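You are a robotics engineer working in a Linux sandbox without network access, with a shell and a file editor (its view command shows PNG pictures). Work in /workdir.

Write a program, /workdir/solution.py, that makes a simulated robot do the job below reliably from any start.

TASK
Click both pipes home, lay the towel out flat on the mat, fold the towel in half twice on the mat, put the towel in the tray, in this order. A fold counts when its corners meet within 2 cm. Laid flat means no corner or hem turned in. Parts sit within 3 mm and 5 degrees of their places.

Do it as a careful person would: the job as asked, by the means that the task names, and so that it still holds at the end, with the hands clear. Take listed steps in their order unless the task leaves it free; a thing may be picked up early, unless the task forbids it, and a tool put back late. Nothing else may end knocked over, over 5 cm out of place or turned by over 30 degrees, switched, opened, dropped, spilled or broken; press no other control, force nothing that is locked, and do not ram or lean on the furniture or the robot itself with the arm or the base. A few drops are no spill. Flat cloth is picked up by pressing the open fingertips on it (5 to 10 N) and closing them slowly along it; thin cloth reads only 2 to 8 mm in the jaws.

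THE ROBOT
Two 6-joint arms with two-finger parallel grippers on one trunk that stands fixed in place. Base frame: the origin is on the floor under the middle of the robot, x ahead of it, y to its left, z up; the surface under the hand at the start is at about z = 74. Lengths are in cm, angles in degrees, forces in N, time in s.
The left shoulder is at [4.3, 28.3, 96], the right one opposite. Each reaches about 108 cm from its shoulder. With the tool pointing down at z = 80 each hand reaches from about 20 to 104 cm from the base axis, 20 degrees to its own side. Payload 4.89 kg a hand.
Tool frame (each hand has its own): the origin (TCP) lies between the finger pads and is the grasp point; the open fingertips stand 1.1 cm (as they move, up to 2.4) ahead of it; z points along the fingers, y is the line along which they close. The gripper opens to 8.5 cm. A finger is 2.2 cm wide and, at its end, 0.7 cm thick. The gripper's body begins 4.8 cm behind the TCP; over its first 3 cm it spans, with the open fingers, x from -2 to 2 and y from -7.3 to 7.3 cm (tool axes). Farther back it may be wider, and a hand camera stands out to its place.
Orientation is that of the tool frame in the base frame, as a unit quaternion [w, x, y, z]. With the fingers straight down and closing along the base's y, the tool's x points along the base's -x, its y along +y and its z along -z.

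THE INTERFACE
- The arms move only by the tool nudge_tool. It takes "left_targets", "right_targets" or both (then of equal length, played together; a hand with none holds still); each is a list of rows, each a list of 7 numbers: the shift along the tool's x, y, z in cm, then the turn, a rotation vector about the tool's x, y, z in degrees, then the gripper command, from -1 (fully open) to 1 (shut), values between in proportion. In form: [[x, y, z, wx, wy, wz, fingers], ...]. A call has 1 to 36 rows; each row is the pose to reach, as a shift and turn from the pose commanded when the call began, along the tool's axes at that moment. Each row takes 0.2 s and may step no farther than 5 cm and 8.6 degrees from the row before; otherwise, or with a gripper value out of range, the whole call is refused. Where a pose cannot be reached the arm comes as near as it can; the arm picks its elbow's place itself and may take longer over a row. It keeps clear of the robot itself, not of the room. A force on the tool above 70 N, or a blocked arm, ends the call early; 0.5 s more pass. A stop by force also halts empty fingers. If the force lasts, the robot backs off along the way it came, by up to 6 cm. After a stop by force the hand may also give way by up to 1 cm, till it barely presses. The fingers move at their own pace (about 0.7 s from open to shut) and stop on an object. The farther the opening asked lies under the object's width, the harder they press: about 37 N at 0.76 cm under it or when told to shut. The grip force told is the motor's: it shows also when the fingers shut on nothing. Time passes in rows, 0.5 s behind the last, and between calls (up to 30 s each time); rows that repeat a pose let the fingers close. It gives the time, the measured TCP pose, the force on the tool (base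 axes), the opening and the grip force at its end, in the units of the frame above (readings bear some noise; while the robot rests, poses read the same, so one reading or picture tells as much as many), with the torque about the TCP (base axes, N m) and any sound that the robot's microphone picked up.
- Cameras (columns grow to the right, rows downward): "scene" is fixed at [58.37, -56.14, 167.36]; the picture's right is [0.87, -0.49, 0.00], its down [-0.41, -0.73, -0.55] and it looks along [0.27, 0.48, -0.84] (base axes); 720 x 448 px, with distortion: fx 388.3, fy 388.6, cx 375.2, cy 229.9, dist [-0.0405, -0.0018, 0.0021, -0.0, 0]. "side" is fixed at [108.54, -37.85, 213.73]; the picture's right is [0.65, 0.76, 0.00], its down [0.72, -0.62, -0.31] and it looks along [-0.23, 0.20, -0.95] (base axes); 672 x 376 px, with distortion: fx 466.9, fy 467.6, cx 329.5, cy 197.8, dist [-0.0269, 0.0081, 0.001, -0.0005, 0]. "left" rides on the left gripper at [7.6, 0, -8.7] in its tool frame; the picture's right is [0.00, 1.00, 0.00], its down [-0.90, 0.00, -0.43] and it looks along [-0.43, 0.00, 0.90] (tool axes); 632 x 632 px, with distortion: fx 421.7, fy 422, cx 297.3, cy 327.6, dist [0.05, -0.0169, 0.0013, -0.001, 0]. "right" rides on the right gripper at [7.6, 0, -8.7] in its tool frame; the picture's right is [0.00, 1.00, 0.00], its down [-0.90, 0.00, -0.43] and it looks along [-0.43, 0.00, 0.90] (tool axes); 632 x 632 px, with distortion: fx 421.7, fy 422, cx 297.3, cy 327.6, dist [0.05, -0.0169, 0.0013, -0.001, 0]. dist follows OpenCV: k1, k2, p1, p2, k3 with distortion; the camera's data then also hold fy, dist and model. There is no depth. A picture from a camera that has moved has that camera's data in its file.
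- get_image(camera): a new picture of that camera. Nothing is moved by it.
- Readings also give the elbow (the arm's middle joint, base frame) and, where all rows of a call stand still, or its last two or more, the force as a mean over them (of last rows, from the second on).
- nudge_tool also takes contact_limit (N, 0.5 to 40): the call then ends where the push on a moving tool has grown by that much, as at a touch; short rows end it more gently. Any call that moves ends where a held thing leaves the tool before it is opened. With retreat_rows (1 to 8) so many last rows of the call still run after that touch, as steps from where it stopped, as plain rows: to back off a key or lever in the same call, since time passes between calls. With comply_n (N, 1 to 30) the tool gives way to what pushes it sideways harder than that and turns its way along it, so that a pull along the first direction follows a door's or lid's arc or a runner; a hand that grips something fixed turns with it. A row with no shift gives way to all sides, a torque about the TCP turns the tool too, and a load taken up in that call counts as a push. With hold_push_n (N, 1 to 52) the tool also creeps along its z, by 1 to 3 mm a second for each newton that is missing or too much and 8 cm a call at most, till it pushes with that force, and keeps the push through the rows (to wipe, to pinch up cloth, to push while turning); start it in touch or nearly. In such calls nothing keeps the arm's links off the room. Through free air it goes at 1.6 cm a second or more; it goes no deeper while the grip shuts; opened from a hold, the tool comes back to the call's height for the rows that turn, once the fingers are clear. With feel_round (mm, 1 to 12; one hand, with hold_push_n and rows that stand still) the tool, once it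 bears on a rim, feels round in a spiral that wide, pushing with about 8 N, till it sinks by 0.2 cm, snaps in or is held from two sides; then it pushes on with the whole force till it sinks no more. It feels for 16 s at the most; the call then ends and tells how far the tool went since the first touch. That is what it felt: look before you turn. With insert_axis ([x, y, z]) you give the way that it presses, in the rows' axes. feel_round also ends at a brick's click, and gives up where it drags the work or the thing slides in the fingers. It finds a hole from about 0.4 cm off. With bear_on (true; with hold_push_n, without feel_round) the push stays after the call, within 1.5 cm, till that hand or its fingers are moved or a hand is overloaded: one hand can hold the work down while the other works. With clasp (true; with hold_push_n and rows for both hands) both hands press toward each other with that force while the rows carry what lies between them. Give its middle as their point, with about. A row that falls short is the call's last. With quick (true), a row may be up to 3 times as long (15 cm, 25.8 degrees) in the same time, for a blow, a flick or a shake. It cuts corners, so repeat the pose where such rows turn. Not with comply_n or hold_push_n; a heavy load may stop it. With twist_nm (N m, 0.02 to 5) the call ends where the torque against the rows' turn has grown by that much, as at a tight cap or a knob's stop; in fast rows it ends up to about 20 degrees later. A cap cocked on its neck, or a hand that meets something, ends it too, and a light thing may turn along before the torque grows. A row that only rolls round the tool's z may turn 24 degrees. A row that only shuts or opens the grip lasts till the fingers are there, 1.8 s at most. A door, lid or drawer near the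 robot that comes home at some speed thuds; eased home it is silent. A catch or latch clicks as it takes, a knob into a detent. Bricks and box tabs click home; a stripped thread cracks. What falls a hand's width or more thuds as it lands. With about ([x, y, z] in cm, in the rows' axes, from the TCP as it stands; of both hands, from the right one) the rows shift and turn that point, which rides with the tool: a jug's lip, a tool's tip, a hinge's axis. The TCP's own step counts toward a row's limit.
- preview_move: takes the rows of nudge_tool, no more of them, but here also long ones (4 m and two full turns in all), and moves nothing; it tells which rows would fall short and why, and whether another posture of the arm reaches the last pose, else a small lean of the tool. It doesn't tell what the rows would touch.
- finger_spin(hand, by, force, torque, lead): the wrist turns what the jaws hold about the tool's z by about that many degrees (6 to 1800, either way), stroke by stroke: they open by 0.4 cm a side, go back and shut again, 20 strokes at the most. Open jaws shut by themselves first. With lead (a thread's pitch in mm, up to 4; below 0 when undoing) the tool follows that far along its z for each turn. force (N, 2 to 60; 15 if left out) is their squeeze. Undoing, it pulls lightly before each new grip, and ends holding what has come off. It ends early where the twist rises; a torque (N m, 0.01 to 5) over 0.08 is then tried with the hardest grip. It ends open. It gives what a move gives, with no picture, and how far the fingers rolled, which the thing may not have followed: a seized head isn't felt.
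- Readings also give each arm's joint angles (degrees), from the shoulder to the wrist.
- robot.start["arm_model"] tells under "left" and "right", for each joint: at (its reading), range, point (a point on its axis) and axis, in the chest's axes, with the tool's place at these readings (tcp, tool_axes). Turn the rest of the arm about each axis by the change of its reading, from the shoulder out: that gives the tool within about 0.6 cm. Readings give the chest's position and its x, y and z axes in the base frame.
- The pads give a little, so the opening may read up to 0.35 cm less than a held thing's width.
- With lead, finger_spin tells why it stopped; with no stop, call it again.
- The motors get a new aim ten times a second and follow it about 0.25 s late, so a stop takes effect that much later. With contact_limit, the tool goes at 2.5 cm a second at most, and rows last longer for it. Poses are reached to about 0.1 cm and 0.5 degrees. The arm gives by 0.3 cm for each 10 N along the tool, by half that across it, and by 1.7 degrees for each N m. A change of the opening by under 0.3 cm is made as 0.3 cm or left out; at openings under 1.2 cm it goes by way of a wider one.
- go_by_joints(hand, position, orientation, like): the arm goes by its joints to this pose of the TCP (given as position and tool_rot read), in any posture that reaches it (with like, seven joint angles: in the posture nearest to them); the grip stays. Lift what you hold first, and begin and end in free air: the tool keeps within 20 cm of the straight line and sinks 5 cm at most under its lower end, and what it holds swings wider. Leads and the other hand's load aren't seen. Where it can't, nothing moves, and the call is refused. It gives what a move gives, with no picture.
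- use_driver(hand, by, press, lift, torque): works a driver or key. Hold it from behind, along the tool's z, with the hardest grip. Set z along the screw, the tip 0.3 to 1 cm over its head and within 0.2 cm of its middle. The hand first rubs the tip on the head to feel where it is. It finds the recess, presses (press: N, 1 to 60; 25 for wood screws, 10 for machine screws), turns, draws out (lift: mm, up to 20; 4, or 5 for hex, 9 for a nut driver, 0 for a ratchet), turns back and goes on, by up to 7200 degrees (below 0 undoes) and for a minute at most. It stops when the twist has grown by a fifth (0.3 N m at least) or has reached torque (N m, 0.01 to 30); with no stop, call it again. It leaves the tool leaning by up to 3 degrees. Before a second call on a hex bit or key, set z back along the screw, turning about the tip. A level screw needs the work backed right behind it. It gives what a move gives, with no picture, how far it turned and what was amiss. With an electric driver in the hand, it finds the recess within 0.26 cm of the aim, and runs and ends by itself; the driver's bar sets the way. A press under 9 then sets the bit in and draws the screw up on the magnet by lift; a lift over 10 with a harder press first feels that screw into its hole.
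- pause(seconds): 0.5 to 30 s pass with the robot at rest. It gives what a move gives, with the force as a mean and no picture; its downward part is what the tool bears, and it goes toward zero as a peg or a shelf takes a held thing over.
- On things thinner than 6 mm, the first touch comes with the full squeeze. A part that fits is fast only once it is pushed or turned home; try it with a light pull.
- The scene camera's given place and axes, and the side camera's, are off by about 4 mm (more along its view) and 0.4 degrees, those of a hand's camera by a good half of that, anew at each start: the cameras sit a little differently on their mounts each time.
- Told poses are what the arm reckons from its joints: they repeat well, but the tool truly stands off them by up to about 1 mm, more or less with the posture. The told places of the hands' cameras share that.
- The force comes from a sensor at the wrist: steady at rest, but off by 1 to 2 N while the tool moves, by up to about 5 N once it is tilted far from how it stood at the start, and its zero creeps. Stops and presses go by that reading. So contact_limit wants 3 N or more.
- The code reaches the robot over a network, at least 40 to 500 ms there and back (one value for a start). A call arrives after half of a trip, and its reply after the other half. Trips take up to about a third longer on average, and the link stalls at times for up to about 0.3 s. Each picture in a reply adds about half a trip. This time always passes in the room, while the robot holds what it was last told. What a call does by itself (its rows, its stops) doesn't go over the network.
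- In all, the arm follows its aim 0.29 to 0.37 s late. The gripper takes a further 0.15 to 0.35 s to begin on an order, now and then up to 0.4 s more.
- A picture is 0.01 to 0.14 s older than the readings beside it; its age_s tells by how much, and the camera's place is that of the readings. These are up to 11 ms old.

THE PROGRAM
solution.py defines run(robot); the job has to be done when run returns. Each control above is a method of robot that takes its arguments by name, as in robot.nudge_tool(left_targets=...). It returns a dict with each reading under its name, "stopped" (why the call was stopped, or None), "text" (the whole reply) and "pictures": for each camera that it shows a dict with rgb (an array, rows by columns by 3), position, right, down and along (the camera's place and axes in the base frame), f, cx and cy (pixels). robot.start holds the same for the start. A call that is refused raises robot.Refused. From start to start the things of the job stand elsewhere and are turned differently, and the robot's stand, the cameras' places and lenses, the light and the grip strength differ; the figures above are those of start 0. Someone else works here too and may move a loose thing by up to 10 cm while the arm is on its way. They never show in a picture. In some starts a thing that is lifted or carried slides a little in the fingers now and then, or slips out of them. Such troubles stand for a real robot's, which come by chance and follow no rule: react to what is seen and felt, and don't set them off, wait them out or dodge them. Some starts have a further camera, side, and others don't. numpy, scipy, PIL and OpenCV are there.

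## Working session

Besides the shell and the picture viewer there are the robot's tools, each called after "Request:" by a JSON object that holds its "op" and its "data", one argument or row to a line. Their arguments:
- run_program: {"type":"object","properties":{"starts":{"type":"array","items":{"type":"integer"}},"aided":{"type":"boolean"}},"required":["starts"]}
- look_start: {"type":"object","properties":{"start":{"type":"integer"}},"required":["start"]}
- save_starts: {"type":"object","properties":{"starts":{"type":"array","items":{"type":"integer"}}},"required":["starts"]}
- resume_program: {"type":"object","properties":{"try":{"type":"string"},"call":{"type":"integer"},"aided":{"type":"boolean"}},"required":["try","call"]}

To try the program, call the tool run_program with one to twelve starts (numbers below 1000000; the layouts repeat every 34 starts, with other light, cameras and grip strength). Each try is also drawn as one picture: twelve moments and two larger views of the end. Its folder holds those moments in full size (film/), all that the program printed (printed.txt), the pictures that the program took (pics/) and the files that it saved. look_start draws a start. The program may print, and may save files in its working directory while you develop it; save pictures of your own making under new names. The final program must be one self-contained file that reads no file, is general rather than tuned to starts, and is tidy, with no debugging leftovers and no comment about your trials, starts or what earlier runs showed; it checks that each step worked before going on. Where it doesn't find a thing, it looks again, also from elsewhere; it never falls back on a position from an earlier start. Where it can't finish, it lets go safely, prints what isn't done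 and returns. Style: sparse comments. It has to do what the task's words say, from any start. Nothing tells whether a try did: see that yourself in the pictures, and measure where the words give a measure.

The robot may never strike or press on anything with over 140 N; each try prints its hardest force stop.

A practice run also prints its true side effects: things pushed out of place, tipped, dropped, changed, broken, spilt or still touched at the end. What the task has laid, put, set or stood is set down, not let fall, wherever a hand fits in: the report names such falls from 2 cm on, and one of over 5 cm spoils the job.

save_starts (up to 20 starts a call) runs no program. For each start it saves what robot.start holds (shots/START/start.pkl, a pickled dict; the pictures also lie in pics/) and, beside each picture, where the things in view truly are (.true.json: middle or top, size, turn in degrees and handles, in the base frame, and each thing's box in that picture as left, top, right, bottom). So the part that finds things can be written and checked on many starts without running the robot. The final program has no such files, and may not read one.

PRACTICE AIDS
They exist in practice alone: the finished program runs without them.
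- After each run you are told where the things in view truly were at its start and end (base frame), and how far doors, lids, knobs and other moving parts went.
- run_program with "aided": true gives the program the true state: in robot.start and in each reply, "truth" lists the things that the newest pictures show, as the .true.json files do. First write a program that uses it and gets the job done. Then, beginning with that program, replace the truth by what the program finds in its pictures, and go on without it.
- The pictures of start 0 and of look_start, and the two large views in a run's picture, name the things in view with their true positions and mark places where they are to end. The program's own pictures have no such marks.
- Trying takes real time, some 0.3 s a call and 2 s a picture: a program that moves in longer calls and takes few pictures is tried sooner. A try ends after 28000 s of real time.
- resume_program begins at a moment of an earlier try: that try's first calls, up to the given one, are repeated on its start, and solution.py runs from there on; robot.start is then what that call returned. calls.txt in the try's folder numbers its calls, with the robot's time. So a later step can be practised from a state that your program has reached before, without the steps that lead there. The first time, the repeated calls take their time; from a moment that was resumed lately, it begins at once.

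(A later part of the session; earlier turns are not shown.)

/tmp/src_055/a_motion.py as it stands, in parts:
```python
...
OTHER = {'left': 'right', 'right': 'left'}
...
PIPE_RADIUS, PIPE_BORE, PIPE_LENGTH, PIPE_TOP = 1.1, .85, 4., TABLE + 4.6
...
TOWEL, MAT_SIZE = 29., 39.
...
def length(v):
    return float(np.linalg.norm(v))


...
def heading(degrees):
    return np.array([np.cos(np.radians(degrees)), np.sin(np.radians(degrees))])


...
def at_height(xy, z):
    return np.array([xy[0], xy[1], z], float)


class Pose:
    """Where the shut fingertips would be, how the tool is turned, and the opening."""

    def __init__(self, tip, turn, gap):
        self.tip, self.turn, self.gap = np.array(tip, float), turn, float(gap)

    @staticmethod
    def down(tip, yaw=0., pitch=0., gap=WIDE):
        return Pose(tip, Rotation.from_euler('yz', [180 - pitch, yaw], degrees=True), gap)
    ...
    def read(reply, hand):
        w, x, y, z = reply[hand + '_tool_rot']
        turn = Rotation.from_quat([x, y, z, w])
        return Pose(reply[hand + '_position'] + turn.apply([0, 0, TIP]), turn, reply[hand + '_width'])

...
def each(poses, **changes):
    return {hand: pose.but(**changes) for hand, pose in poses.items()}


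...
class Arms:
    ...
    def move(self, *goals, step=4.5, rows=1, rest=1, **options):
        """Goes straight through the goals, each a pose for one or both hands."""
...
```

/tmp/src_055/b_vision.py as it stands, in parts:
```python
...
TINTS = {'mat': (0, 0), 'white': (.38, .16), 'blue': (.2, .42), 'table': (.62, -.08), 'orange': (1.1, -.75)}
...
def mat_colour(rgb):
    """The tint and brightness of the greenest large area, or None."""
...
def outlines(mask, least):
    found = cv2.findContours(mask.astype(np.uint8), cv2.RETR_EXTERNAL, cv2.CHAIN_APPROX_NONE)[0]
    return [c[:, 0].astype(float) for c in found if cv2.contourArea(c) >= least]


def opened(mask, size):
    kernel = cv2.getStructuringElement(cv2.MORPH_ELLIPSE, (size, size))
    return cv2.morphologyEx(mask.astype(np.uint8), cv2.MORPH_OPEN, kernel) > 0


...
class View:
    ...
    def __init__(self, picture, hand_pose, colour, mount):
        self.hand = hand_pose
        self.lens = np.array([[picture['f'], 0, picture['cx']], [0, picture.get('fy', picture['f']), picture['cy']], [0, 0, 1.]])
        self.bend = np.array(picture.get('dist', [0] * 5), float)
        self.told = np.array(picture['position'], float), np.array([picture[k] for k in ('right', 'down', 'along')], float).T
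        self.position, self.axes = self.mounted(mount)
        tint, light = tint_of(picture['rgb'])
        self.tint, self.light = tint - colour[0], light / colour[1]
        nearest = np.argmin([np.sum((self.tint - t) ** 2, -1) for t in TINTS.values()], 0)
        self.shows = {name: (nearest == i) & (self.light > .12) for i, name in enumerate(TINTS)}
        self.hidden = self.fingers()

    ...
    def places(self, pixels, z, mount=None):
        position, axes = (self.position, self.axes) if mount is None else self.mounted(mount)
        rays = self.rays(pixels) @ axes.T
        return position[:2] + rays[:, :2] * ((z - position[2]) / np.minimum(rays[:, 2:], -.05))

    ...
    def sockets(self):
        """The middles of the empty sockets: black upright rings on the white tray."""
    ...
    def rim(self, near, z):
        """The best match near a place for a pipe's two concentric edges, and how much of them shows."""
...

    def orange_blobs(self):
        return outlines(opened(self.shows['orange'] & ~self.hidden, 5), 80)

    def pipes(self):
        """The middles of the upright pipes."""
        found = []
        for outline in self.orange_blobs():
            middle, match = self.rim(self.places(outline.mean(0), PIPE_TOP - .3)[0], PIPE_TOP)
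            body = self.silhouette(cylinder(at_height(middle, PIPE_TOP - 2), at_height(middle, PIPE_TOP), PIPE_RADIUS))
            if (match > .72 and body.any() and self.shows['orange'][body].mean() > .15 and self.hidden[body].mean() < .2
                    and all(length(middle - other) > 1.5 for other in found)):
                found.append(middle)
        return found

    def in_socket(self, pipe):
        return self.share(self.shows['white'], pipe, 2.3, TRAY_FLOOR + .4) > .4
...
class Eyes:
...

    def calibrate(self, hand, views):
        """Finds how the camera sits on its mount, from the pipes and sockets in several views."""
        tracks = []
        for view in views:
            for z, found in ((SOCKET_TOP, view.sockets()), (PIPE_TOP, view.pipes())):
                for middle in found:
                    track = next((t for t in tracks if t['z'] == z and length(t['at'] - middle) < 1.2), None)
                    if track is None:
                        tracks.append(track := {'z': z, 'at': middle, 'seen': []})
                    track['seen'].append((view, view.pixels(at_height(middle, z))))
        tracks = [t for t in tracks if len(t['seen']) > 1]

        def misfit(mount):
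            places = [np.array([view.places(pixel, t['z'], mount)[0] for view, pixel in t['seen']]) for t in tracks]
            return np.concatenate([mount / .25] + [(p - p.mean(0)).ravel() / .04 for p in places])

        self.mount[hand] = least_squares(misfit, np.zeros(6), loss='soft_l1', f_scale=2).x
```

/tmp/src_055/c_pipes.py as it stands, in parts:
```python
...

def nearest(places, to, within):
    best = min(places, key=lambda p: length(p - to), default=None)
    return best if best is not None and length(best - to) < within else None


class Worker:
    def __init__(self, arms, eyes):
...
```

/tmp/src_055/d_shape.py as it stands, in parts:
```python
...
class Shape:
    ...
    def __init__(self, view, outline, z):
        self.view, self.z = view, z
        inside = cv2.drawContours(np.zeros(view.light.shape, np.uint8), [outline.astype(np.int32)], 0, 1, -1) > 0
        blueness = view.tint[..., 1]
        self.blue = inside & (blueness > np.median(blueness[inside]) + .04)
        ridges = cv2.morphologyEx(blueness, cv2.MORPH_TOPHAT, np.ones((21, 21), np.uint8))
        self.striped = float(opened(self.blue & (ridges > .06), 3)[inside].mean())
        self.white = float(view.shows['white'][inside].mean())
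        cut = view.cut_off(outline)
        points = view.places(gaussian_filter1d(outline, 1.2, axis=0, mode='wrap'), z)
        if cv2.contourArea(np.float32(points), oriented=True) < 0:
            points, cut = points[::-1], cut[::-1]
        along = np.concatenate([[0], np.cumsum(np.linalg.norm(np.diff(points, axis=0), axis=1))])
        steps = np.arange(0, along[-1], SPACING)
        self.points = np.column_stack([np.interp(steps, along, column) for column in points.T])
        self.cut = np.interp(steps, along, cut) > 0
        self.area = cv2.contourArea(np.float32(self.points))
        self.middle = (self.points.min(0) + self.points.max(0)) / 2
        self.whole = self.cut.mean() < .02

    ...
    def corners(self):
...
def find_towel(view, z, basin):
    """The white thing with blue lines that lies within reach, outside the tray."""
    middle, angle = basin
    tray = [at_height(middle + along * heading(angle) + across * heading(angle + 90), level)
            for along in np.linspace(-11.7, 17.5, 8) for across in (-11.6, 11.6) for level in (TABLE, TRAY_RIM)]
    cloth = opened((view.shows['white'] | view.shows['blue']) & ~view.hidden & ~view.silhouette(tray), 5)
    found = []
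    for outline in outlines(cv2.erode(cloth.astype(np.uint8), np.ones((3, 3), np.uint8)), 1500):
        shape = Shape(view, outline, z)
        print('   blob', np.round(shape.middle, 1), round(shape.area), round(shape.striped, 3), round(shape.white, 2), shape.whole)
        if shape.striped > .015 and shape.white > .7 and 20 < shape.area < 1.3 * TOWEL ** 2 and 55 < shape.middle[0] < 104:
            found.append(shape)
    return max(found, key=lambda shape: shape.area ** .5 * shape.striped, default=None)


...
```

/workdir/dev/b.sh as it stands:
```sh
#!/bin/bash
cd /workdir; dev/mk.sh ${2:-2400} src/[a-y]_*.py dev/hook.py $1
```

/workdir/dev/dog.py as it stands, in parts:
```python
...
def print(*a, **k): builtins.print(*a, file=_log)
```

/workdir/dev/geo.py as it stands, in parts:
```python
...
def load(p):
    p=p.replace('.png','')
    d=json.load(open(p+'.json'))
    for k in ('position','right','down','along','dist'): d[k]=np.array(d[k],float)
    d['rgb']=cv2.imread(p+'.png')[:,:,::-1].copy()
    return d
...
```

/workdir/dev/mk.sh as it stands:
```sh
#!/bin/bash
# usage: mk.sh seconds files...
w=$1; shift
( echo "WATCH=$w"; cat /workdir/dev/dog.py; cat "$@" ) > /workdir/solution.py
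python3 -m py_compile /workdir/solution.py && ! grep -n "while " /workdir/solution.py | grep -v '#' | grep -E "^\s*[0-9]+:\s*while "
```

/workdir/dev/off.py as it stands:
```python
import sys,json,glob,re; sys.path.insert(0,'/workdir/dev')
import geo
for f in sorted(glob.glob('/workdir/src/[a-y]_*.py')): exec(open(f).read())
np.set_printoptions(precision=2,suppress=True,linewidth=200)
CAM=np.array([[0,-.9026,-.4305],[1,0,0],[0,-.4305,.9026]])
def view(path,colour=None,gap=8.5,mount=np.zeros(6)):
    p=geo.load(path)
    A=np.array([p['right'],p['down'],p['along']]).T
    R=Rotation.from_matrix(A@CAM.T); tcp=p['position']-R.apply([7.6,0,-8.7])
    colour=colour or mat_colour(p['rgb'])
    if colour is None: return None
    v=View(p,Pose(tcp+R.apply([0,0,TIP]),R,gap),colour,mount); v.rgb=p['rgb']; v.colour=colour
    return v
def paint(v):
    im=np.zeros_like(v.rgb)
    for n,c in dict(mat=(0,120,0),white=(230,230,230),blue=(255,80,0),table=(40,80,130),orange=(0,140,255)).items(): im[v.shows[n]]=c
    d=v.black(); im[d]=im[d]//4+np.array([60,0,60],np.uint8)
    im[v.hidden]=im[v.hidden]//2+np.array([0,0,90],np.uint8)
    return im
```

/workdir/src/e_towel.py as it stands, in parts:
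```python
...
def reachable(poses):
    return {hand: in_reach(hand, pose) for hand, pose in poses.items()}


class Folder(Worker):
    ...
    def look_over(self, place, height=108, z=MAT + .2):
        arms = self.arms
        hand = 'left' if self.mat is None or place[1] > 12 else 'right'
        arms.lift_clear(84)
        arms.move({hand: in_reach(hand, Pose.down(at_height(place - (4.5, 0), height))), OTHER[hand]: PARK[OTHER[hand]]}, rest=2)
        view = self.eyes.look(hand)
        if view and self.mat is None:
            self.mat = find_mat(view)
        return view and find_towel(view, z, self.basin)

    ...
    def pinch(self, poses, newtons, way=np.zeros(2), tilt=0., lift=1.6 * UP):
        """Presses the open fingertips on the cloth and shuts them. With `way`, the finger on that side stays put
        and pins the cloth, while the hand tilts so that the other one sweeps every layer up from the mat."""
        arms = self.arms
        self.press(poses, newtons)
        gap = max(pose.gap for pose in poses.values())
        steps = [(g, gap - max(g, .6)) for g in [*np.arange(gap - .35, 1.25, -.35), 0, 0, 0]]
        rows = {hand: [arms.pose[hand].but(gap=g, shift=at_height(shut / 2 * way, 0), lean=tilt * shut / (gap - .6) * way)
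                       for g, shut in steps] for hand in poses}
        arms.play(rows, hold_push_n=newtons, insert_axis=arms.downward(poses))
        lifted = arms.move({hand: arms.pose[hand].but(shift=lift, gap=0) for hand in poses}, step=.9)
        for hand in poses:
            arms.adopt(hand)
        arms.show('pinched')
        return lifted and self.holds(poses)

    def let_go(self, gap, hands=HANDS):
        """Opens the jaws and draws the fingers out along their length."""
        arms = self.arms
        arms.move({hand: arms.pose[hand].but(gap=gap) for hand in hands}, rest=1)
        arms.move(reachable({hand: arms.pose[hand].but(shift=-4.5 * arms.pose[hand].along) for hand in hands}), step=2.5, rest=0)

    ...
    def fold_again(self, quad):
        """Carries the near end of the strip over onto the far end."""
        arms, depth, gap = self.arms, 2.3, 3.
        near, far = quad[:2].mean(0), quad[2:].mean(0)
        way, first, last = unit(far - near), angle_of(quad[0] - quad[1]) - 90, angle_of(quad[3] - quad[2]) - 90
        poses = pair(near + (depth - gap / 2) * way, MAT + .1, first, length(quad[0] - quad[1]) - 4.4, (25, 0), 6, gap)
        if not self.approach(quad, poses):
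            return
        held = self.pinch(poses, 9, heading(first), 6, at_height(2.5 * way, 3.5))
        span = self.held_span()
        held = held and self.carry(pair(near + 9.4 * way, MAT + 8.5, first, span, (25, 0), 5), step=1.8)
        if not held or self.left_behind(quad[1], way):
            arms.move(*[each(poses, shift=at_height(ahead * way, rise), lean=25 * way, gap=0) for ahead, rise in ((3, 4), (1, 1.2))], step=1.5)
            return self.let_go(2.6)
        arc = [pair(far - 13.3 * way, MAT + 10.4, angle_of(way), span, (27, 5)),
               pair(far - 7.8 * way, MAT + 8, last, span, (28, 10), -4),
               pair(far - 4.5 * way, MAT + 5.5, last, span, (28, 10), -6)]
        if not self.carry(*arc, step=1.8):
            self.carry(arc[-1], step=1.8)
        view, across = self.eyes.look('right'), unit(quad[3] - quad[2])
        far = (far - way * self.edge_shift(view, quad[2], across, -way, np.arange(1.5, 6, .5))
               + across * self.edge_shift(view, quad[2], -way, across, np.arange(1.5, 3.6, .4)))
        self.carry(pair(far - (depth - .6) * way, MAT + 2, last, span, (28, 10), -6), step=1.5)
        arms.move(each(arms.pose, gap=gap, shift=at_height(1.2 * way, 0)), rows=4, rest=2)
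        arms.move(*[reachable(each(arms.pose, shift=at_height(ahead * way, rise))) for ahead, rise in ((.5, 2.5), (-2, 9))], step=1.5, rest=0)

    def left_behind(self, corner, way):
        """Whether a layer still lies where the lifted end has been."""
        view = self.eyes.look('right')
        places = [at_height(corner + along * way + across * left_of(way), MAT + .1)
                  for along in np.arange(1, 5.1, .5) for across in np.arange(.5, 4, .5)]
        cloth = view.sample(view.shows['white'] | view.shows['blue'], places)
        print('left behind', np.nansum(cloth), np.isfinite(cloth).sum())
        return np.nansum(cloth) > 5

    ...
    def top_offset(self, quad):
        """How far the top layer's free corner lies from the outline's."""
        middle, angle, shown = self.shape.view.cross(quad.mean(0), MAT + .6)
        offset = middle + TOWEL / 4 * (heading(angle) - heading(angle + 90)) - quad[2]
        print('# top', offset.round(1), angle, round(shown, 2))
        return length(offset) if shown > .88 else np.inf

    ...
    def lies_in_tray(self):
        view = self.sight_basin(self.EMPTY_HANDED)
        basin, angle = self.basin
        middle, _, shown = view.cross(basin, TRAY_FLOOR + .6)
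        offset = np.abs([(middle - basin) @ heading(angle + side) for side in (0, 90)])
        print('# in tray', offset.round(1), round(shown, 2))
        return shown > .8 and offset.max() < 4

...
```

View /workdir/dev/m.png

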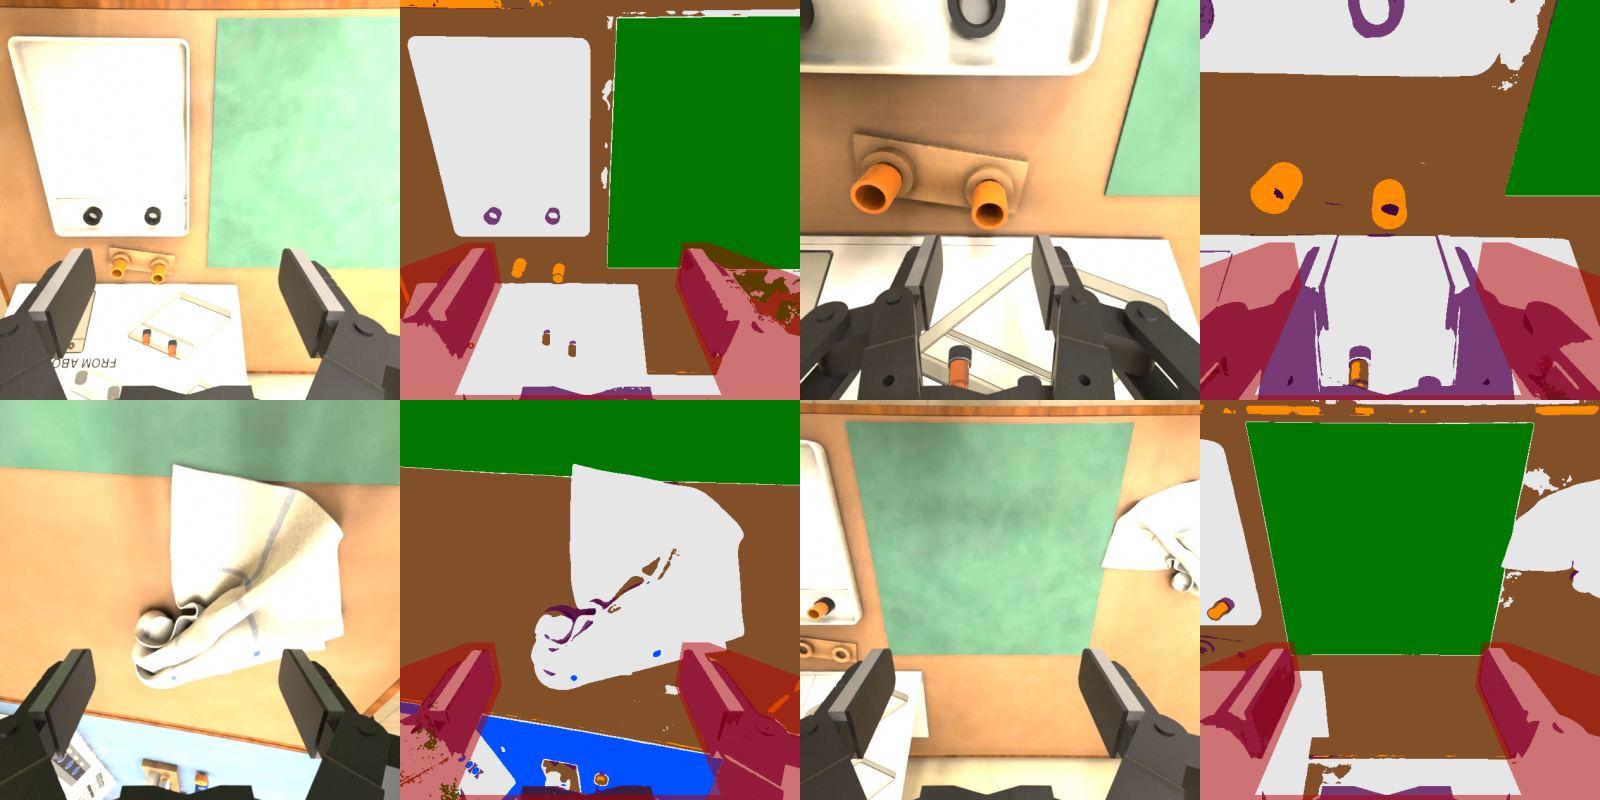

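```bash
cd /workdir; cat > /tmp/expo.py <<'EOF'
exec(open('/workdir/dev/off.py').read())
seen={}
for d in sorted(glob.glob('/workdir/runs/*_start*'))+sorted(glob.glob('/workdir/shots/*')):
    s=int(re.findall(r'\d+',d)[-1])
    for cam in ('left','right'):
        if (s,cam) in seen and seen[s,cam][1]>=3: continue
        L=[]
        for f in sorted(glob.glob(d+f'/pics/*{cam}.png'))[:8]:
            c=mat_colour(cv2.imread(f)[...,::-1])
            if c: L.append(c[1])
        if L and len(L)>=seen.get((s,cam),(0,0))[1]: seen[s,cam]=(int(np.median(L)),len(L))
for cam in ('left','right'):
    print(cam,sorted((v[0],s) for (s,c),v in seen.items() if c==cam))
im=cv2.imread('/workdir/runs/056_start139/pics/098_right.png')[...,::-1]
for y,x in ((130,545),(300,515),(200,600),(400,560),(100,300)): print(im[y-3:y+3,x-3:x+3].mean((0,1)))
EOF
python3 /tmp/expo.py; grep -h "blob" runs/0{48,55,56,66,68}_*/log.txt | awk '{n=NF; if ($(n-3)>800 && $(n-3)<900 && $n=="True") print $(n-2)}' | sort -n | uniq | head -12 | tr '\n' ' '
```

```text
left [(79, 21), (90, 116), (91, 118), (94, 119), (94, 143), (95, 137), (95, 142), (96, 130), (99, 20), (100, 112), (100, 117), (100, 133), (101, 128), (101, 129), (101, 140), (102, 136), (104, 17), (104, 123), (105, 2), (105, 4), (105, 32), (105, 127), (106, 15), (106, 145), (108, 1), (109, 10), (109, 23), (109, 141), (110, 113), (111, 120), (112, 7), (113, 124), (113, 138), (114, 126), (115, 28), (116, 131), (117, 6), (117, 18), (117, 25), (117, 26), (117, 134), (117, 144), (118, 29), (118, 114), (118, 132), (119, 16), (120, 125), (121, 19), (121, 135), (123, 121), (123, 139), (124, 31), (127, 33), (128, 8), (129, 27), (129, 115), (130, 3), (133, 9), (133, 12), (134, 24), (135, 0), (137, 11), (139, 122), (147, 5), (147, 30), (149, 14), (155, 22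)]
right [(83, 134), (85, 125), (85, 141), (88, 116), (89, 5), (89, 118), (91, 120), (93, 23), (93, 137), (97, 18), (97, 117), (97, 124), (97, 135), (98, 1), (98, 127), (98, 130), (99, 21), (99, 32), (99, 145), (100, 6), (100, 11), (101, 136), (101, 143), (103, 14), (103, 129), (105, 138), (106, 31), (106, 140), (107, 123), (107, 133), (108, 126), (109, 10), (110, 3), (110, 29), (111, 132), (114, 19), (114, 119), (114, 144), (115, 4), (115, 121), (116, 28), (116, 131), (117, 2), (117, 112), (118, 9), (119, 27), (119, 122), (119, 128), (121, 15), (123, 113), (123, 114), (123, 115), (123, 142), (125, 7), (126, 24), (129, 12), (130, 0), (136, 13), (141, 30), (146, 8), (227, 139)]
[254.81 236.94 168.64]
[254.64 231.53 157.92]
[254.47 254.31 253.75]
[254.83 216.81 142.86]
[153.42 199.22 155.11]
0.109 0.11 0.111 0.112 0.113 0.114 0.115 0.116 0.117 0.118 0.119 0.12 
```

```bash
cd /workdir; cp -r src /tmp/src_070; python3 - <<'EOF'
import re
def sub(path, old, new, count=1):
    s=open(path).read(); assert old in s, (path, old); open(path,'w').write(s.replace(old,new,count))
B='src/b_vision.py'; D='src/d_shape.py'; E='src/e_towel.py'; C='src/c_pipes.py'
sub(B,"""        nearest = np.argmin([np.sum((self.tint - t) ** 2, -1) for t in TINTS.values()], 0)
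""","""        self.burnt = picture['rgb'].min(-1) > 240
        clipped = np.where(picture['rgb'][..., 0] > 248, 0, -np.inf)
        nearest = np.argmin([np.maximum(self.tint[..., 0] - red, clipped) ** 2 + (self.tint[..., 1] - blue) ** 2
                             for red, blue in TINTS.values()], 0)
""")
sub(B,'''    def orange_blobs(self):
        return outlines(opened(self.shows['orange'] & ~self.hidden, 5), 80)

    def pipes(self):
        """The middles of the upright pipes."""
        found = []
        for outline in self.orange_blobs():
            middle, match = self.rim(self.places(outline.mean(0), PIPE_TOP - .3)[0], PIPE_TOP)
''','''    def orange_blobs(self):
        """Outlines at several strengths of colour, since shadows on the table look orange too."""
        orange = self.shows['orange'] & ~self.hidden
        return [outline for least in (0, 1.05, 1.25) for outline in outlines(opened(orange & (self.tint[..., 0] > least), 5), 80)]

    def pipes(self):
        """The middles of the upright pipes."""
        found, tried = [], []
        for outline in self.orange_blobs():
            seed = self.places(outline.mean(0), PIPE_TOP - .3)[0]
            if nearest(tried + found, seed, .7) is not None:
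                continue
            tried.append(seed)
            middle, match = self.rim(seed, PIPE_TOP)
''')
sub(B,"and all(length(middle - other) > 1.5 for other in found)):","and nearest(found, middle, 1.5) is None):")
sub(B,"        nearest = np.argmin([np.max","        closest = np.argmin([np.max")
sub(B,"(nearest == i)","(closest == i)")
blk='''def nearest(places, to, within):
    best = min(places, key=lambda p: length(p - to), default=None)
    return best if best is not None and length(best - to) < within else None


'''
sub(C,blk,'')
sub('src/a_motion.py','class Pose:',blk+'class Pose:')
sub(D,"        self.white = float(","        self.burnt = float(view.burnt[inside].mean())\n        self.white = float(")
sub(D,"""        if shape.striped > .015 and shape.white > .7 and 20 < shape.area < 1.3 * TOWEL ** 2 and 55 < shape.middle[0] < 104:
            found.append(shape)
    return max(found, key=lambda shape: shape.area ** .5 * shape.striped, default=None)""",
"""        if ((shape.striped > .015 or shape.burnt > .3) and shape.white > .7
                and 20 < shape.area < 1.3 * TOWEL ** 2 and 55 < shape.middle[0] < 100):
            found.append(shape)
    return max(found, key=lambda shape: shape.area ** .5 * max(shape.striped, .015), default=None)""")
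sub(E,"hand = 'left' if self.mat is None or place[1] > 12 else 'right'","""hand = 'left' if self.mat is None or place[1] > 12 else 'right'
        if self.eyes.dazzled(hand) and abs(place[1]) < 15:
            hand = OTHER[hand]""")
sub(B,"    def calibrate(self, hand, views):","""    def dazzled(self, hand):
        return bool(self.colour.get(hand)) and self.colour[hand][1] > 180

    def calibrate(self, hand, views):""")
sub(E,"1.25, -.35), 0, 0, 0]]","1.25, -.35), 0, 0, 0, 0]]")
sub(E,"(25, 0), 6, gap)","(25, 0), 4, gap)")
sub(E,"self.pinch(poses, 9, heading(first), 6,","self.pinch(poses, 15, heading(first), 2,")
sub(E,"""            arms.move(*[each(poses, shift=at_height(ahead * way, rise), lean=25 * way, gap=0) for ahead, rise in ((3, 4), (1, 1.2))], step=1.5)
            return self.let_go(2.6)
""","""            arms.move(*[each(poses, shift=at_height(ahead * way, rise), gap=0) for ahead, rise in ((3, 4), (.3, 1.3))], step=1.5)
            return self.unhand(-way, gap)
""")
sub(E,"""        arms.move(each(arms.pose, gap=gap, shift=at_height(1.2 * way, 0)), rows=4, rest=2)
        arms.move(*[reachable(each(arms.pose, shift=at_height(ahead * way, rise))) for ahead, rise in ((.5, 2.5), (-2, 9))], step=1.5, rest=0)
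""","""        self.unhand(way, gap)

    def unhand(self, way, gap):
        \"\"\"Opens the jaws toward `way`, so that the hem between them falls flat on that side.\"\"\"
        arms = self.arms
        arms.move(each(arms.pose, gap=gap, shift=at_height(1.2 * way, 0)), rows=4, rest=2)
        arms.move(*[reachable(each(arms.pose, shift=at_height(ahead * way, rise))) for ahead, rise in ((.5, 2.5), (-2, 9))], step=1.5, rest=0)
""")
sub(E,"for along in np.arange(1, 5.1, .5) for across in np.arange(.5, 4, .5)]","for along in np.arange(-1, 4.6, .5) for across in np.arange(2, 12, .5)]")
sub(E,"return np.nansum(cloth) > 5","return np.nansum(cloth) > 7")
sub(E,"return length(offset) if shown > .88 else np.inf","return length(offset) if shown > .88 else 0 if self.shape.burnt > .3 else np.inf")
sub(E,"return shown > .8 and offset.max() < 4","return self.eyes.dazzled('right') or (shown > .8 and offset.max() < 4)")
EOF
cat > /tmp/pt.py <<'EOF'
exec(open('/workdir/dev/off.py').read())
import time
for d,n,g in (('056_start134','041',4.4),('056_start134','016',4.4),('056_start134','038',8.5),('056_start139','004',8.5),('056_start139','016',4.4),('056_start139','019',4.4),('056_start135','016',4.4)):
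    d=f'/workdir/runs/{d}/pics/'; fs=sorted(glob.glob(d+'*_right.png'))
    col=next(c for c in (mat_colour(geo.load(f)['rgb']) for f in fs[1:]) if c)
    f=min(fs,key=lambda f:abs(int(f[-13:-10])-int(n)))
    v=view(f,col,g); t=time.time(); print(f[-30:],v.pipes(),v.sockets(),round(time.time()-t,2))
d='/workdir/runs/056_start139/pics/'
for n in ('095','098','089'):
    v=view(d+n+'_right.png',(np.array([-.28,-.25]),250.),8.5); s=find_towel(v,74.3,(np.array([73.1,-32.8]),0)); print(s and (s.middle,s.burnt,[c.at for c in s.corners()]))
EOF
python3 /tmp/pt.py
```

```text
56_start134/pics/041_right.png [array([ 94.32, -37.46])] [array([ 87.12, -38.21])] 0.85
56_start134/pics/016_right.png [array([ 96.12, -30.68]), array([ 94.37, -37.45])] [array([ 87.07, -28.06])] 0.45
56_start134/pics/038_right.png [array([ 94.42, -37.68]), array([ 87.09, -28.38])] [array([ 87.09, -38.3 ])] 0.4
56_start139/pics/004_right.png [array([ 97.19, -27.16]), array([ 96.02, -34.02])] [] 0.39
56_start139/pics/016_right.png [array([ 97.28, -27.15]), array([ 96.15, -33.98])] [array([ 86.99, -27.9 ]), array([ 86.98, -37.81])] 0.19
56_start139/pics/019_right.png [array([ 97.25, -27.15]), array([ 96.11, -33.94])] [] 0.25
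56_start135/pics/015_right.png [array([ 94.74, -31.4 ]), array([ 94.53, -24.52])] [array([ 87.04, -27.83])] 0.4
   blob [ 95.3 109.5] 2558 0.054 0.19 False
   blob [75.9 35. ] 299 0.002 0.97 False
(array([75.87, 35.05]), 0.5871473192390098, [array([79.82, 21.16]), array([80.14, 32.94]), array([72.33, 22.24])])
   blob [138.1  16.9] 226 0.0 1.0 False
   blob [122.5 -13.3] 362 0.0 1.0 False
   blob [75.9 29.9] 177 0.0 1.0 False
(array([75.94, 29.9 ]), 0.8271395440918604, [array([79.87, 20.86])])
   blob [138.3  16.9] 223 0.0 1.0 False
   blob [122.6 -12.4] 364 0.0 1.0 False
   blob [75.9 29.8] 175 0.0 1.0 False
(array([75.92, 29.83]), 0.8213778610779804, [array([79.91, 20.86])])
```

```bash
cd /workdir; head -4 runs/056_start139/log.txt | cut -c1-200; dev/b.sh dev/none.py 3000
```

```text
survey [[86.81, -37.96], [86.77, -27.69]] [[97.17, -27.18], [96.04, -34.03]] []
mount [ 0.11  0.06 -0.03  0.1  -0.07 -0.05]
 pipe [ 97.17 -27.18] [ 97.28 -27.03]
gripped t 30.1 | r [97.37, -27.02, 76.79] F[-0.3, -0.3, -0.4] w2.16  
```

Request:
{"op": "run_program", "data": {
  "starts": [128,129,130,131,132,134,137,139,142,145,124,125],
  "aided": true
}}

```text
start 128: the program ran to its end; ended at 321 s after 167 calls; force stops 0; side effects: none; picture: runs/071_start128/film.png
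truly, at the start (base frame, cm): overflow pipe middle [96.4, -25.8, 76.6], turned 173.0 degrees; overflow pipe middle [95.6, -32.8, 76.6], turned 173.0 degrees; towel middle [77.6, 34.7, 75.7], its own corners [[74.4, 43.0, 74.1], [81.9, 38.4, 74.1], [79.9, 20.9, 74.5], [66.4, 36.4, 74.2]], 32% lying open; mat top [79.0, 1.7, 74.3], turned -90.0 degrees; wet tray top [73.2, -32.8, 74.4], turned -90.0 degrees; tray middle [76.0, -32.8, 75.4], turned -90.0 degrees
truly, at the end (base frame, cm): overflow pipe middle [87.2, -27.7, 76.4], turned 173.0 degrees; overflow pipe middle [87.2, -37.7, 76.4], turned 172.0 degrees; towel middle [73.2, -33.6, 75.1], its own corners [[79.0, -40.4, 74.8], [80.9, -40.5, 74.5], [80.5, -40.2, 76.5], [78.6, -40.0, 74.5]], 26% lying open; mat top [79.0, 1.7, 74.3], turned -90.0 degrees; wet tray top [73.3, -32.7, 74.4], turned -90.0 degrees; tray middle [76.2, -32.7, 75.4], turned -90.0 degrees; pipe holder middle [96.0, -29.3, 74.8], turned -97.0 degrees

start 129: the program ran to its end; ended at 267 s after 145 calls; force stops 0; side effects: none; picture: runs/071_start129/film.png
truly, at the start (base frame, cm): overflow pipe middle [95.1, -23.8, 76.6], turned -180.0 degrees; overflow pipe middle [95.2, -30.8, 76.6], turned -180.0 degrees; towel middle [77.6, 34.7, 75.7], its own corners [[74.4, 43.0, 74.1], [81.9, 38.4, 74.1], [79.9, 20.9, 74.5], [66.4, 36.3, 74.2]], 32% lying open; mat top [79.0, 1.7, 74.3], turned -90.0 degrees; wet tray top [73.1, -32.8, 74.4], turned -90.0 degrees; tray middle [76.0, -32.8, 75.4], turned -90.0 degrees; pipe holder middle [95.2, -27.3, 74.8], turned -90.0 degrees
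truly, at the end (base frame, cm): overflow pipe middle [87.1, -27.7, 76.4], turned -179.0 degrees; overflow pipe middle [87.1, -37.7, 76.4], turned -179.0 degrees; towel middle [73.8, 0.4, 74.5], its own corners [[88.8, -6.1, 75.3], [59.5, -7.2, 74.8], [59.6, -6.5, 74.5], [88.8, -5.7, 74.9]], 50% lying open; mat top [79.0, 1.7, 74.3], turned -90.0 degrees; wet tray top [73.2, -32.8, 74.4], turned -90.0 degrees
Stopped: no recovery yet. Not done: lay the towel out flat, fold it twice, put it in the tray.

start 130: the program ran to its end; ended at 298 s after 149 calls; force stops 0; side effects: none; picture: runs/071_start130/film.png
truly, at the start (base frame, cm): overflow pipe middle [94.9, -30.5, 76.6], turned -177.0 degrees; overflow pipe middle [95.3, -37.5, 76.6], turned -177.0 degrees; towel middle [77.6, 34.7, 75.7], its own corners [[74.4, 43.0, 74.1], [81.9, 38.4, 74.1], [79.9, 20.9, 74.5], [66.4, 36.4, 74.2]], 32% lying open; mat top [79.0, 1.7, 74.3], turned -90.0 degrees; wet tray top [73.2, -32.8, 74.4], turned -90.0 degrees; tray middle [76.0, -32.8, 75.4], turned -90.0 degrees
truly, at the end (base frame, cm): overflow pipe middle [86.9, -27.8, 76.4], turned -177.0 degrees; overflow pipe middle [86.9, -37.8, 76.4], turned -177.0 degrees; towel middle [73.1, -33.1, 74.9], its own corners [[79.2, -39.9, 74.6], [81.1, -40.0, 74.5], [80.4, -40.1, 75.0], [78.7, -40.1, 74.5]], 28% lying open; mat top [79.0, 1.7, 74.3], turned -90.0 degrees; wet tray top [73.0, -32.8, 74.4], turned -90.0 degrees; tray middle [75.9, -32.8, 75.4], turned -90.0 degrees; pipe holder middle [95.1, -34.0, 74.8], turned -87.0 degrees

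start 131: the program ran to its end; ended at 288 s after 149 calls; force stops 0; side effects: none; picture: runs/071_start131/film.png
truly, at the start (base frame, cm): overflow pipe middle [94.7, -25.7, 76.6], turned -178.0 degrees; overflow pipe middle [94.9, -32.7, 76.6], turned -178.0 degrees; towel middle [77.6, 34.7, 75.7], its own corners [[74.4, 43.0, 74.1], [81.9, 38.4, 74.1], [79.9, 20.9, 74.5], [66.4, 36.3, 74.2]], 32% lying open; mat top [79.0, 1.7, 74.3], turned -90.0 degrees; wet tray top [73.1, -32.8, 74.4], turned -90.0 degrees; tray middle [76.0, -32.8, 75.4], turned -90.0 degrees; pipe holder middle [94.8, -29.2, 74.8], turned -88.0 degrees
truly, at the end (base frame, cm): overflow pipe middle [87.0, -27.8, 76.4], turned -170.0 degrees; overflow pipe middle [87.0, -37.8, 76.4], turned -178.0 degrees; towel middle [73.3, -33.6, 74.8], its own corners [[79.3, -39.9, 74.7], [80.7, -41.3, 74.5], [80.2, -41.3, 74.6], [79.4, -39.9, 74.5]], 27% lying open; mat top [79.0, 1.7, 74.3], turned -90.0 degrees; wet tray top [73.2, -32.8, 74.4], turned -90.0 degrees; tray middle [76.0, -32.8, 75.4], turned -90.0 degrees; pipe holder middle [94.8, -29.2, 74.8], turned -88.0 degrees; leaflet middle [111.9, -23.1, 87.3], turned -93.0 degrees

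start 132: the program ran to its end; ended at 309 s after 145 calls; force stops 0; side effects: none; picture: runs/071_start132/film.png
truly, at the start (base frame, cm): overflow pipe middle [97.6, -29.1, 76.6], turned 172.0 degrees; overflow pipe middle [96.7, -36.0, 76.6], turned 172.0 degrees; towel middle [77.6, 34.7, 75.7], its own corners [[74.4, 43.0, 74.1], [81.9, 38.4, 74.1], [79.9, 20.9, 74.5], [66.4, 36.3, 74.2]], 32% lying open; mat top [79.0, 1.7, 74.3], turned -90.0 degrees; wet tray top [73.1, -32.8, 74.4], turned -90.0 degrees
truly, at the end (base frame, cm): overflow pipe middle [87.0, -27.8, 76.4], turned 172.0 degrees; overflow pipe middle [87.0, -37.8, 76.4], turned 172.0 degrees; towel middle [74.9, -1.5, 74.6], its own corners [[89.0, -9.5, 74.9], [60.0, -7.4, 75.8], [60.1, -5.8, 74.7], [89.3, -9.1, 74.5]], 49% lying open; mat top [79.0, 1.7, 74.3], turned -90.0 degrees; wet tray top [73.2, -32.8, 74.4], turned -90.0 degrees
Stopped: no recovery yet. Not done: lay the towel out flat, fold it twice, put it in the tray.

start 134: the program ran to its end; ended at 261 s after 140 calls; force stops 0; side effects: none; picture: runs/071_start134/film.png
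truly, at the start (base frame, cm): overflow pipe middle [96.1, -30.5, 76.6], turned 165.0 degrees; overflow pipe middle [94.3, -37.2, 76.6], turned 165.0 degrees; towel middle [77.6, 34.7, 75.7], its own corners [[74.4, 43.0, 74.1], [81.9, 38.4, 74.1], [79.9, 20.9, 74.5], [66.4, 36.4, 74.2]], 32% lying open; mat top [79.0, 1.7, 74.3], turned -90.0 degrees; wet tray top [73.2, -32.8, 74.4], turned -90.0 degrees; tray middle [76.0, -32.8, 75.4], turned -90.0 degrees
truly, at the end (base frame, cm): overflow pipe middle [87.0, -28.0, 76.4], turned 166.0 degrees; overflow pipe middle [86.9, -38.0, 76.4], turned 166.0 degrees; towel middle [73.1, -33.3, 74.9], its own corners [[78.3, -40.6, 74.7], [80.1, -41.1, 74.5], [79.7, -41.1, 75.0], [78.0, -40.5, 74.5]], 27% lying open; mat top [79.0, 1.7, 74.3], turned -90.0 degrees; wet tray top [73.1, -32.9, 74.4], turned -90.0 degrees; tray middle [76.0, -32.9, 75.4], turned -90.0 degrees; pipe holder middle [95.2, -33.8, 74.8], turned -105.0 degrees

start 137: the program ran to its end; ended at 303 s after 153 calls; force stops 0; side effects: none; picture: runs/071_start137/film.png
truly, at the start (base frame, cm): overflow pipe middle [95.8, -28.2, 76.6], turned 179.0 degrees; overflow pipe middle [95.7, -35.2, 76.6], turned 179.0 degrees; towel middle [77.6, 34.7, 75.7], its own corners [[74.4, 43.0, 74.1], [81.9, 38.4, 74.1], [79.9, 20.9, 74.5], [66.4, 36.3, 74.2]], 32% lying open; mat top [79.0, 1.7, 74.3], turned -90.0 degrees; wet tray top [73.1, -32.8, 74.4], turned -90.0 degrees
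truly, at the end (base frame, cm): overflow pipe middle [87.0, -27.9, 76.4], turned 179.0 degrees; overflow pipe middle [87.0, -37.9, 76.4], turned 179.0 degrees; towel middle [73.1, -33.1, 75.0], its own corners [[78.9, -39.6, 74.6], [80.4, -40.5, 74.5], [80.0, -40.6, 74.6], [78.6, -39.5, 74.5]], 27% lying open; mat top [79.0, 1.7, 74.3], turned -90.0 degrees; wet tray top [73.1, -32.8, 74.4], turned -90.0 degrees; tray middle [76.0, -32.8, 75.4], turned -90.0 degrees; pipe holder middle [95.8, -31.7, 74.8], turned -91.0 degrees

start 139: the program ran to its end; ended at 300 s after 141 calls; force stops 0; side effects: none; picture: runs/071_start139/film.png
truly, at the start (base frame, cm): overflow pipe middle [97.4, -27.2, 76.6], turned 170.0 degrees; overflow pipe middle [96.2, -34.1, 76.6], turned 170.0 degrees; towel middle [77.6, 34.7, 75.7], its own corners [[74.4, 43.0, 74.1], [81.9, 38.4, 74.1], [79.9, 20.9, 74.5], [66.4, 36.3, 74.2]], 32% lying open; mat top [79.0, 1.7, 74.3], turned -90.0 degrees; wet tray top [73.1, -32.8, 74.4], turned -90.0 degrees
truly, at the end (base frame, cm): overflow pipe middle [87.1, -27.8, 76.4], turned 170.0 degrees; overflow pipe middle [87.1, -37.8, 76.4], turned 170.0 degrees; towel middle [73.9, -33.1, 74.9], its own corners [[81.0, -40.2, 74.6], [80.6, -40.1, 74.8], [79.8, -39.7, 75.5], [80.5, -40.2, 74.5]], 26% lying open; mat top [79.0, 1.7, 74.3], turned -90.0 degrees; wet tray top [73.2, -32.8, 74.4], turned -90.0 degrees; tray middle [76.1, -32.8, 75.4], turned -90.0 degrees; pipe holder middle [96.8, -30.6, 74.8], turned -100.0 degrees; leaflet middle [111.8, -33.5, 87.3], turned -91.0 degrees

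start 142: the program ran to its end; ended at 317 s after 145 calls; force stops 0; side effects: none; picture: runs/071_start142/film.png
truly, at the start (base frame, cm): overflow pipe middle [95.6, -23.8, 76.6], turned 175.0 degrees; overflow pipe middle [95.0, -30.8, 76.6], turned 175.0 degrees; towel middle [77.6, 34.7, 75.7], its own corners [[74.4, 43.0, 74.1], [81.9, 38.4, 74.1], [79.9, 20.9, 74.5], [66.4, 36.3, 74.2]], 32% lying open; mat top [79.0, 1.7, 74.3], turned -90.0 degrees; wet tray top [73.1, -32.8, 74.4], turned -90.0 degrees; tray middle [76.0, -32.8, 75.4], turned -90.0 degrees; pipe holder middle [95.3, -27.3, 74.8], turned -95.0 degrees
truly, at the end (base frame, cm): overflow pipe middle [87.1, -27.8, 76.4], turned 174.0 degrees; overflow pipe middle [87.1, -37.8, 76.4], turned 174.0 degrees; towel middle [73.2, -33.4, 74.9], its own corners [[79.1, -40.0, 74.6], [81.2, -40.6, 74.5], [80.2, -40.6, 74.7], [79.1, -39.9, 74.5]], 27% lying open; mat top [79.0, 1.7, 74.3], turned -90.0 degrees; wet tray top [73.2, -32.8, 74.4], turned -90.0 degrees; tray middle [76.1, -32.8, 75.4], turned -90.0 degrees; pipe holder middle [95.3, -27.3, 74.8], turned -95.0 degrees; leaflet middle [112.0, -27.6, 87.3], turned -97.0 degrees

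start 145: the program ran to its end; ended at 319 s after 145 calls; force stops 0; side effects: none; picture: runs/071_start145/film.png
truly, at the start (base frame, cm): overflow pipe middle [95.0, -27.8, 76.6], turned -165.0 degrees; overflow pipe middle [96.7, -34.6, 76.6], turned -165.0 degrees; towel middle [77.6, 34.7, 75.7], its own corners [[74.4, 43.0, 74.1], [81.9, 38.4, 74.1], [79.9, 20.9, 74.5], [66.4, 36.3, 74.2]], 32% lying open; mat top [79.0, 1.7, 74.3], turned -90.0 degrees; wet tray top [73.1, -32.8, 74.4], turned -90.0 degrees
truly, at the end (base frame, cm): overflow pipe middle [86.9, -27.7, 76.4], turned -166.0 degrees; overflow pipe middle [86.9, -37.7, 76.4], turned -166.0 degrees; towel middle [73.3, -33.6, 74.9], its own corners [[79.3, -40.5, 74.6], [81.4, -40.8, 74.5], [80.2, -40.6, 74.9], [78.9, -40.7, 74.5]], 27% lying open; mat top [79.0, 1.7, 74.3], turned -90.0 degrees; wet tray top [73.0, -32.7, 74.4], turned -90.0 degrees; tray middle [75.9, -32.7, 75.4], turned -90.0 degrees; pipe holder middle [95.8, -31.2, 74.8], turned -75.0 degrees

start 124: the program ran to its end; ended at 287 s after 154 calls; force stops 0; side effects: none; picture: runs/071_start124/film.png
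truly, at the start (base frame, cm): overflow pipe middle [95.6, -23.0, 76.6], turned 169.0 degrees; overflow pipe middle [94.3, -29.9, 76.6], turned 169.0 degrees; towel middle [77.6, 34.7, 75.7], its own corners [[74.4, 43.0, 74.1], [81.9, 38.4, 74.1], [79.9, 20.9, 74.5], [66.4, 36.3, 74.2]], 32% lying open; mat top [79.0, 1.7, 74.3], turned -90.0 degrees; wet tray top [73.1, -32.8, 74.4], turned -90.0 degrees; tray middle [76.0, -32.8, 75.4], turned -90.0 degrees; pipe holder middle [95.0, -26.5, 74.8], turned -101.0 degrees
truly, at the end (base frame, cm): overflow pipe middle [87.0, -27.8, 76.4], turned 169.0 degrees; overflow pipe middle [87.0, -37.8, 76.4], turned 169.0 degrees; towel middle [73.2, -33.3, 74.9], its own corners [[78.9, -39.9, 74.7], [80.8, -40.8, 74.5], [80.2, -40.5, 75.5], [79.1, -39.9, 74.5]], 28% lying open; mat top [79.0, 1.7, 74.3], turned -90.0 degrees; wet tray top [73.2, -32.8, 74.4], turned -90.0 degrees; tray middle [76.0, -32.8, 75.4], turned -90.0 degrees; pipe holder middle [95.0, -26.5, 74.8], turned -101.0 degrees

start 125: the program ran to its end; ended at 269 s after 142 calls; force stops 0; side effects: none; picture: runs/071_start125/film.png
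truly, at the start (base frame, cm): overflow pipe middle [96.9, -27.3, 76.6], turned 174.0 degrees; overflow pipe middle [96.2, -34.2, 76.6], turned 174.0 degrees; towel middle [77.6, 34.7, 75.7], its own corners [[74.4, 43.0, 74.1], [81.9, 38.4, 74.1], [79.9, 20.9, 74.5], [66.4, 36.3, 74.2]], 32% lying open; mat top [79.0, 1.7, 74.3], turned -90.0 degrees; wet tray top [73.1, -32.8, 74.4], turned -90.0 degrees
truly, at the end (base frame, cm): overflow pipe middle [87.0, -27.6, 76.4], turned 170.0 degrees; overflow pipe middle [87.1, -37.6, 76.4], turned 173.0 degrees; towel middle [73.1, -33.5, 75.0], its own corners [[78.7, -39.8, 74.7], [81.0, -40.7, 74.5], [80.2, -40.9, 74.5], [78.3, -39.7, 74.5]], 27% lying open; mat top [79.0, 1.7, 74.3], turned -90.0 degrees; wet tray top [73.2, -32.7, 74.4], turned -89.0 degrees; tray middle [76.1, -32.7, 75.4], turned -89.0 degrees; pipe holder middle [96.5, -30.8, 74.8], turned -96.0 degrees; leaflet middle [112.4, -33.7, 87.3], turned -85.0 degrees
```

```bash
cd /workdir; python3 dev/s.py 071 | sed -e 's/# shift \[[^]]*\]//g' -e 's/# basin \[[^]]*\]//g' -e 's/the commanded pose is now the measured one//g' -e 's/  */ /g' | cut -c1-700
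```

```text
124 heap # lay out 0 pairs 1 area 275 w0.27 w0.2/0.15 span 25.0 flat(d3.1 s1.6 0.2) flat(d1.3 s0.4 0.3) flat(d0.4 s0.5 0.2) w0.24/0.24 strip(0.5,0.8 dx-0.3 dy0.3) w0.2/0.24 sq(max2.1 -0.1,-0.3 2.0,-0.2 0.5,0.2) # top [-0.3 -0.5] -2 0.97 w0.71 # in tray [1.1 0.6] 1.0 END(max2.1)
125 heap # lay out 0 pairs 1 area 273 w0.24 w0.16/0.24 span 22.0 flat(d2.0 s0.6 0.8) flat(d0.8 s0.4 0.4) w0.28/0.24 strip(0.5,0.4 dx-0.3 dy0.3) w0.2/0.28 sq(max2.7 0.2,-0.3 2.6,-0.6 2.2,-0.3) # top [-0.1 -0.5] -2 0.99 w0.72 # in tray [1.2 1. ] 1.0 END(max2.9)
128 heap # lay out 0 pairs 1 area 276 w0.2 w0.23/0.2 span 23.4 flat(d3.4 s0.7 1. ) # lay out 1 pairs 1 area 773 w0.2 w0.26/0.2 span 23.3 flat(d2.5 s1.2 0.3) flat(d0.9 s0.4 0.3) w0.23/0.23 strip(0.9,0.7 dx-0.3 dy0.0) w0.23/0.33 sq(max1.9 0.0,-0.4 1.8,-0.1 0.3,0.3) # top [0.1 0.2] 2 1.0 w0.63 # in tray [0.5 0.5] 1.0 END(max2.8)
129 heap # lay out 0 pairs 2 area 268 w0.15 w0.15/0.15 span 23.4 flat(d2.1 s0.7 0.6) flat(d0.8 s0.4 0.4) w0.28/0.25 strip(0.5,0.6 dx0.0 dy0.4) w0.19/0.19 LB56.0 strip(0.8,0.6 dx0.2 dy0.7) w0.25/0.15 LB37.0 strip(0.8,0.6 dx0.1 dy0.7) w0.25/0.15 LB32.0 strip(0.8,0.6 dx0.1 dy0.7) # lay out 5 pairs 3 area 418 END(max29.3)
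130 heap # lay out 0 pairs 1 area 277 w0.2 w0.2/0.2 span 23.1 flat(d2.4 s0.9 0.7) flat(d1.5 s0.4 0.6) flat(d0.9 s0.4 0.4) w0.24/0.28 strip(0.5,0.4 dx-0.4 dy0.3) w0.2/0.28 sq(max2.4 0.3,-0.1 2.3,0.7 1.6,0.8) # top [-0. 0.3] 4 1.0 w0.76 # in tray [0.9 0. ] 1.0 END(max2.4)
131 NOT ARRIVED 20.5 stopped in row 6 (right hand): the held thing left the tool; {'right': heap # lay out 0 pairs 2 area 268 w0.2 w0.2/0.2 span 23.3 flat(d2.1 s0.6 0.4) flat(d0.3 s0.4 0.3) w0.23/0.23 strip(0.6,0.6 dx-0.2 dy0.3) w0.27/0.27 sq(max1.9 0.1,-0.3 1.6,-0.2 1.1,0.1) # top [ 0.2 -0.6] -2 0.98 w0.74 # in tray [1.1 0.8] 1.0 END(max2.0)
132 heap # lay out 0 pairs 2 area 269 w0.19 w0.19/0.19 span 22.3 flat(d1.7 s0.3 0.6) flat(d0.1 s0.3 0.3) w0.23/0.23 strip(0.5,0.5 dx0.1 dy0.1) w0.19/0.19 LB97.0 strip(1.2,0.6 dx1.1 dy0.1) w0.19/0.19 LB36.0 strip(1.5,0.6 dx0.1 dy0.7) w0.23/0.19 LB19.0 strip(1.9,0.6 dx0.1 dy1.6) # lay out 5 pairs 3 area 414 END(max29.4)
134 heap # lay out 0 pairs 1 area 277 w0.17 w0.17/0.17 span 22.5 flat(d2.4 s0.8 0.5) flat(d1.0 s0.4 0.3) w0.21/0.24 strip(1.0,0.5 dx-0.6 dy0.1) w0.24/0.28 sq(max2.2 0.3,-0.3 2.2,0.2 1.3,0.2) # top [ 0. -0.2] 0 1.0 w0.84 # in tray [0.9 0.5] 1.0 END(max2.2)
137 heap # lay out 0 pairs 2 area 271 w0.15 w0.25/0.15 span 22.2 flat(d2.7 s1.2 0.4) flat(d1.3 s0.4 0.3) flat(d0.7 s0.4 0.4) w0.25/0.25 strip(0.6,0.4 dx-0.4 dy0.3) w0.15/0.29 sq(max1.9 0.2,-0.1 1.9,-0.4 1.5,0.0) # top [ 0. -0.4] -2 0.98 w0.76 # in tray [0.6 0.5] 1.0 END(max2.1)
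139 heap # lay out 0 pairs 2 area 272 w0.16 w0.2/0.16 span 22.1 flat(d2.4 s1.1 0.6) flat(d1.0 s0.4 0.3) w0.23/0.23 strip(0.9,0.6 dx-0.6 dy0.3) w0.2/0.33 sq(max1.4 0.2,-0.3 -0.1,-0.3 -0.9,0.3) # top [-0.8 -0.4] 6 1.0 w0.81 # in tray [7.7 7.3] 0.16 END(max1.6)
142 heap # lay out 0 pairs 2 area 270 w0.15 w0.15/0.15 span 23.4 flat(d2.2 s0.7 0.5) flat(d1.0 s0.4 0.4) w0.27/0.24 strip(0.5,0.5 dx-0.4 dy0.2) w0.21/0.24 sq(max2.1 0.2,-0.3 2.1,-0.2 1.3,-0.1) # top [ 0.2 -0.4] 0 1.0 w0.72 # in tray [1. 0.4] 1.0 END(max2.2)
145 heap # lay out 0 pairs 1 area 277 w0.15 w0.2/0.15 span 22.2 flat(d3.0 s1.4 0.6) flat(d1.6 s0.4 0.4) flat(d0.9 s0.4 0.3) w0.24/0.24 strip(0.5,0.4 dx-0.3 dy0.4) w0.2/0.32 sq(max2.1 0.2,-0.2 2.1,-0.2 0.7,0.6) # top [-0.5 -0.5] -4 0.96 w0.64 # in tray [0.8 0.8] 1.0 END(max2.5)
```

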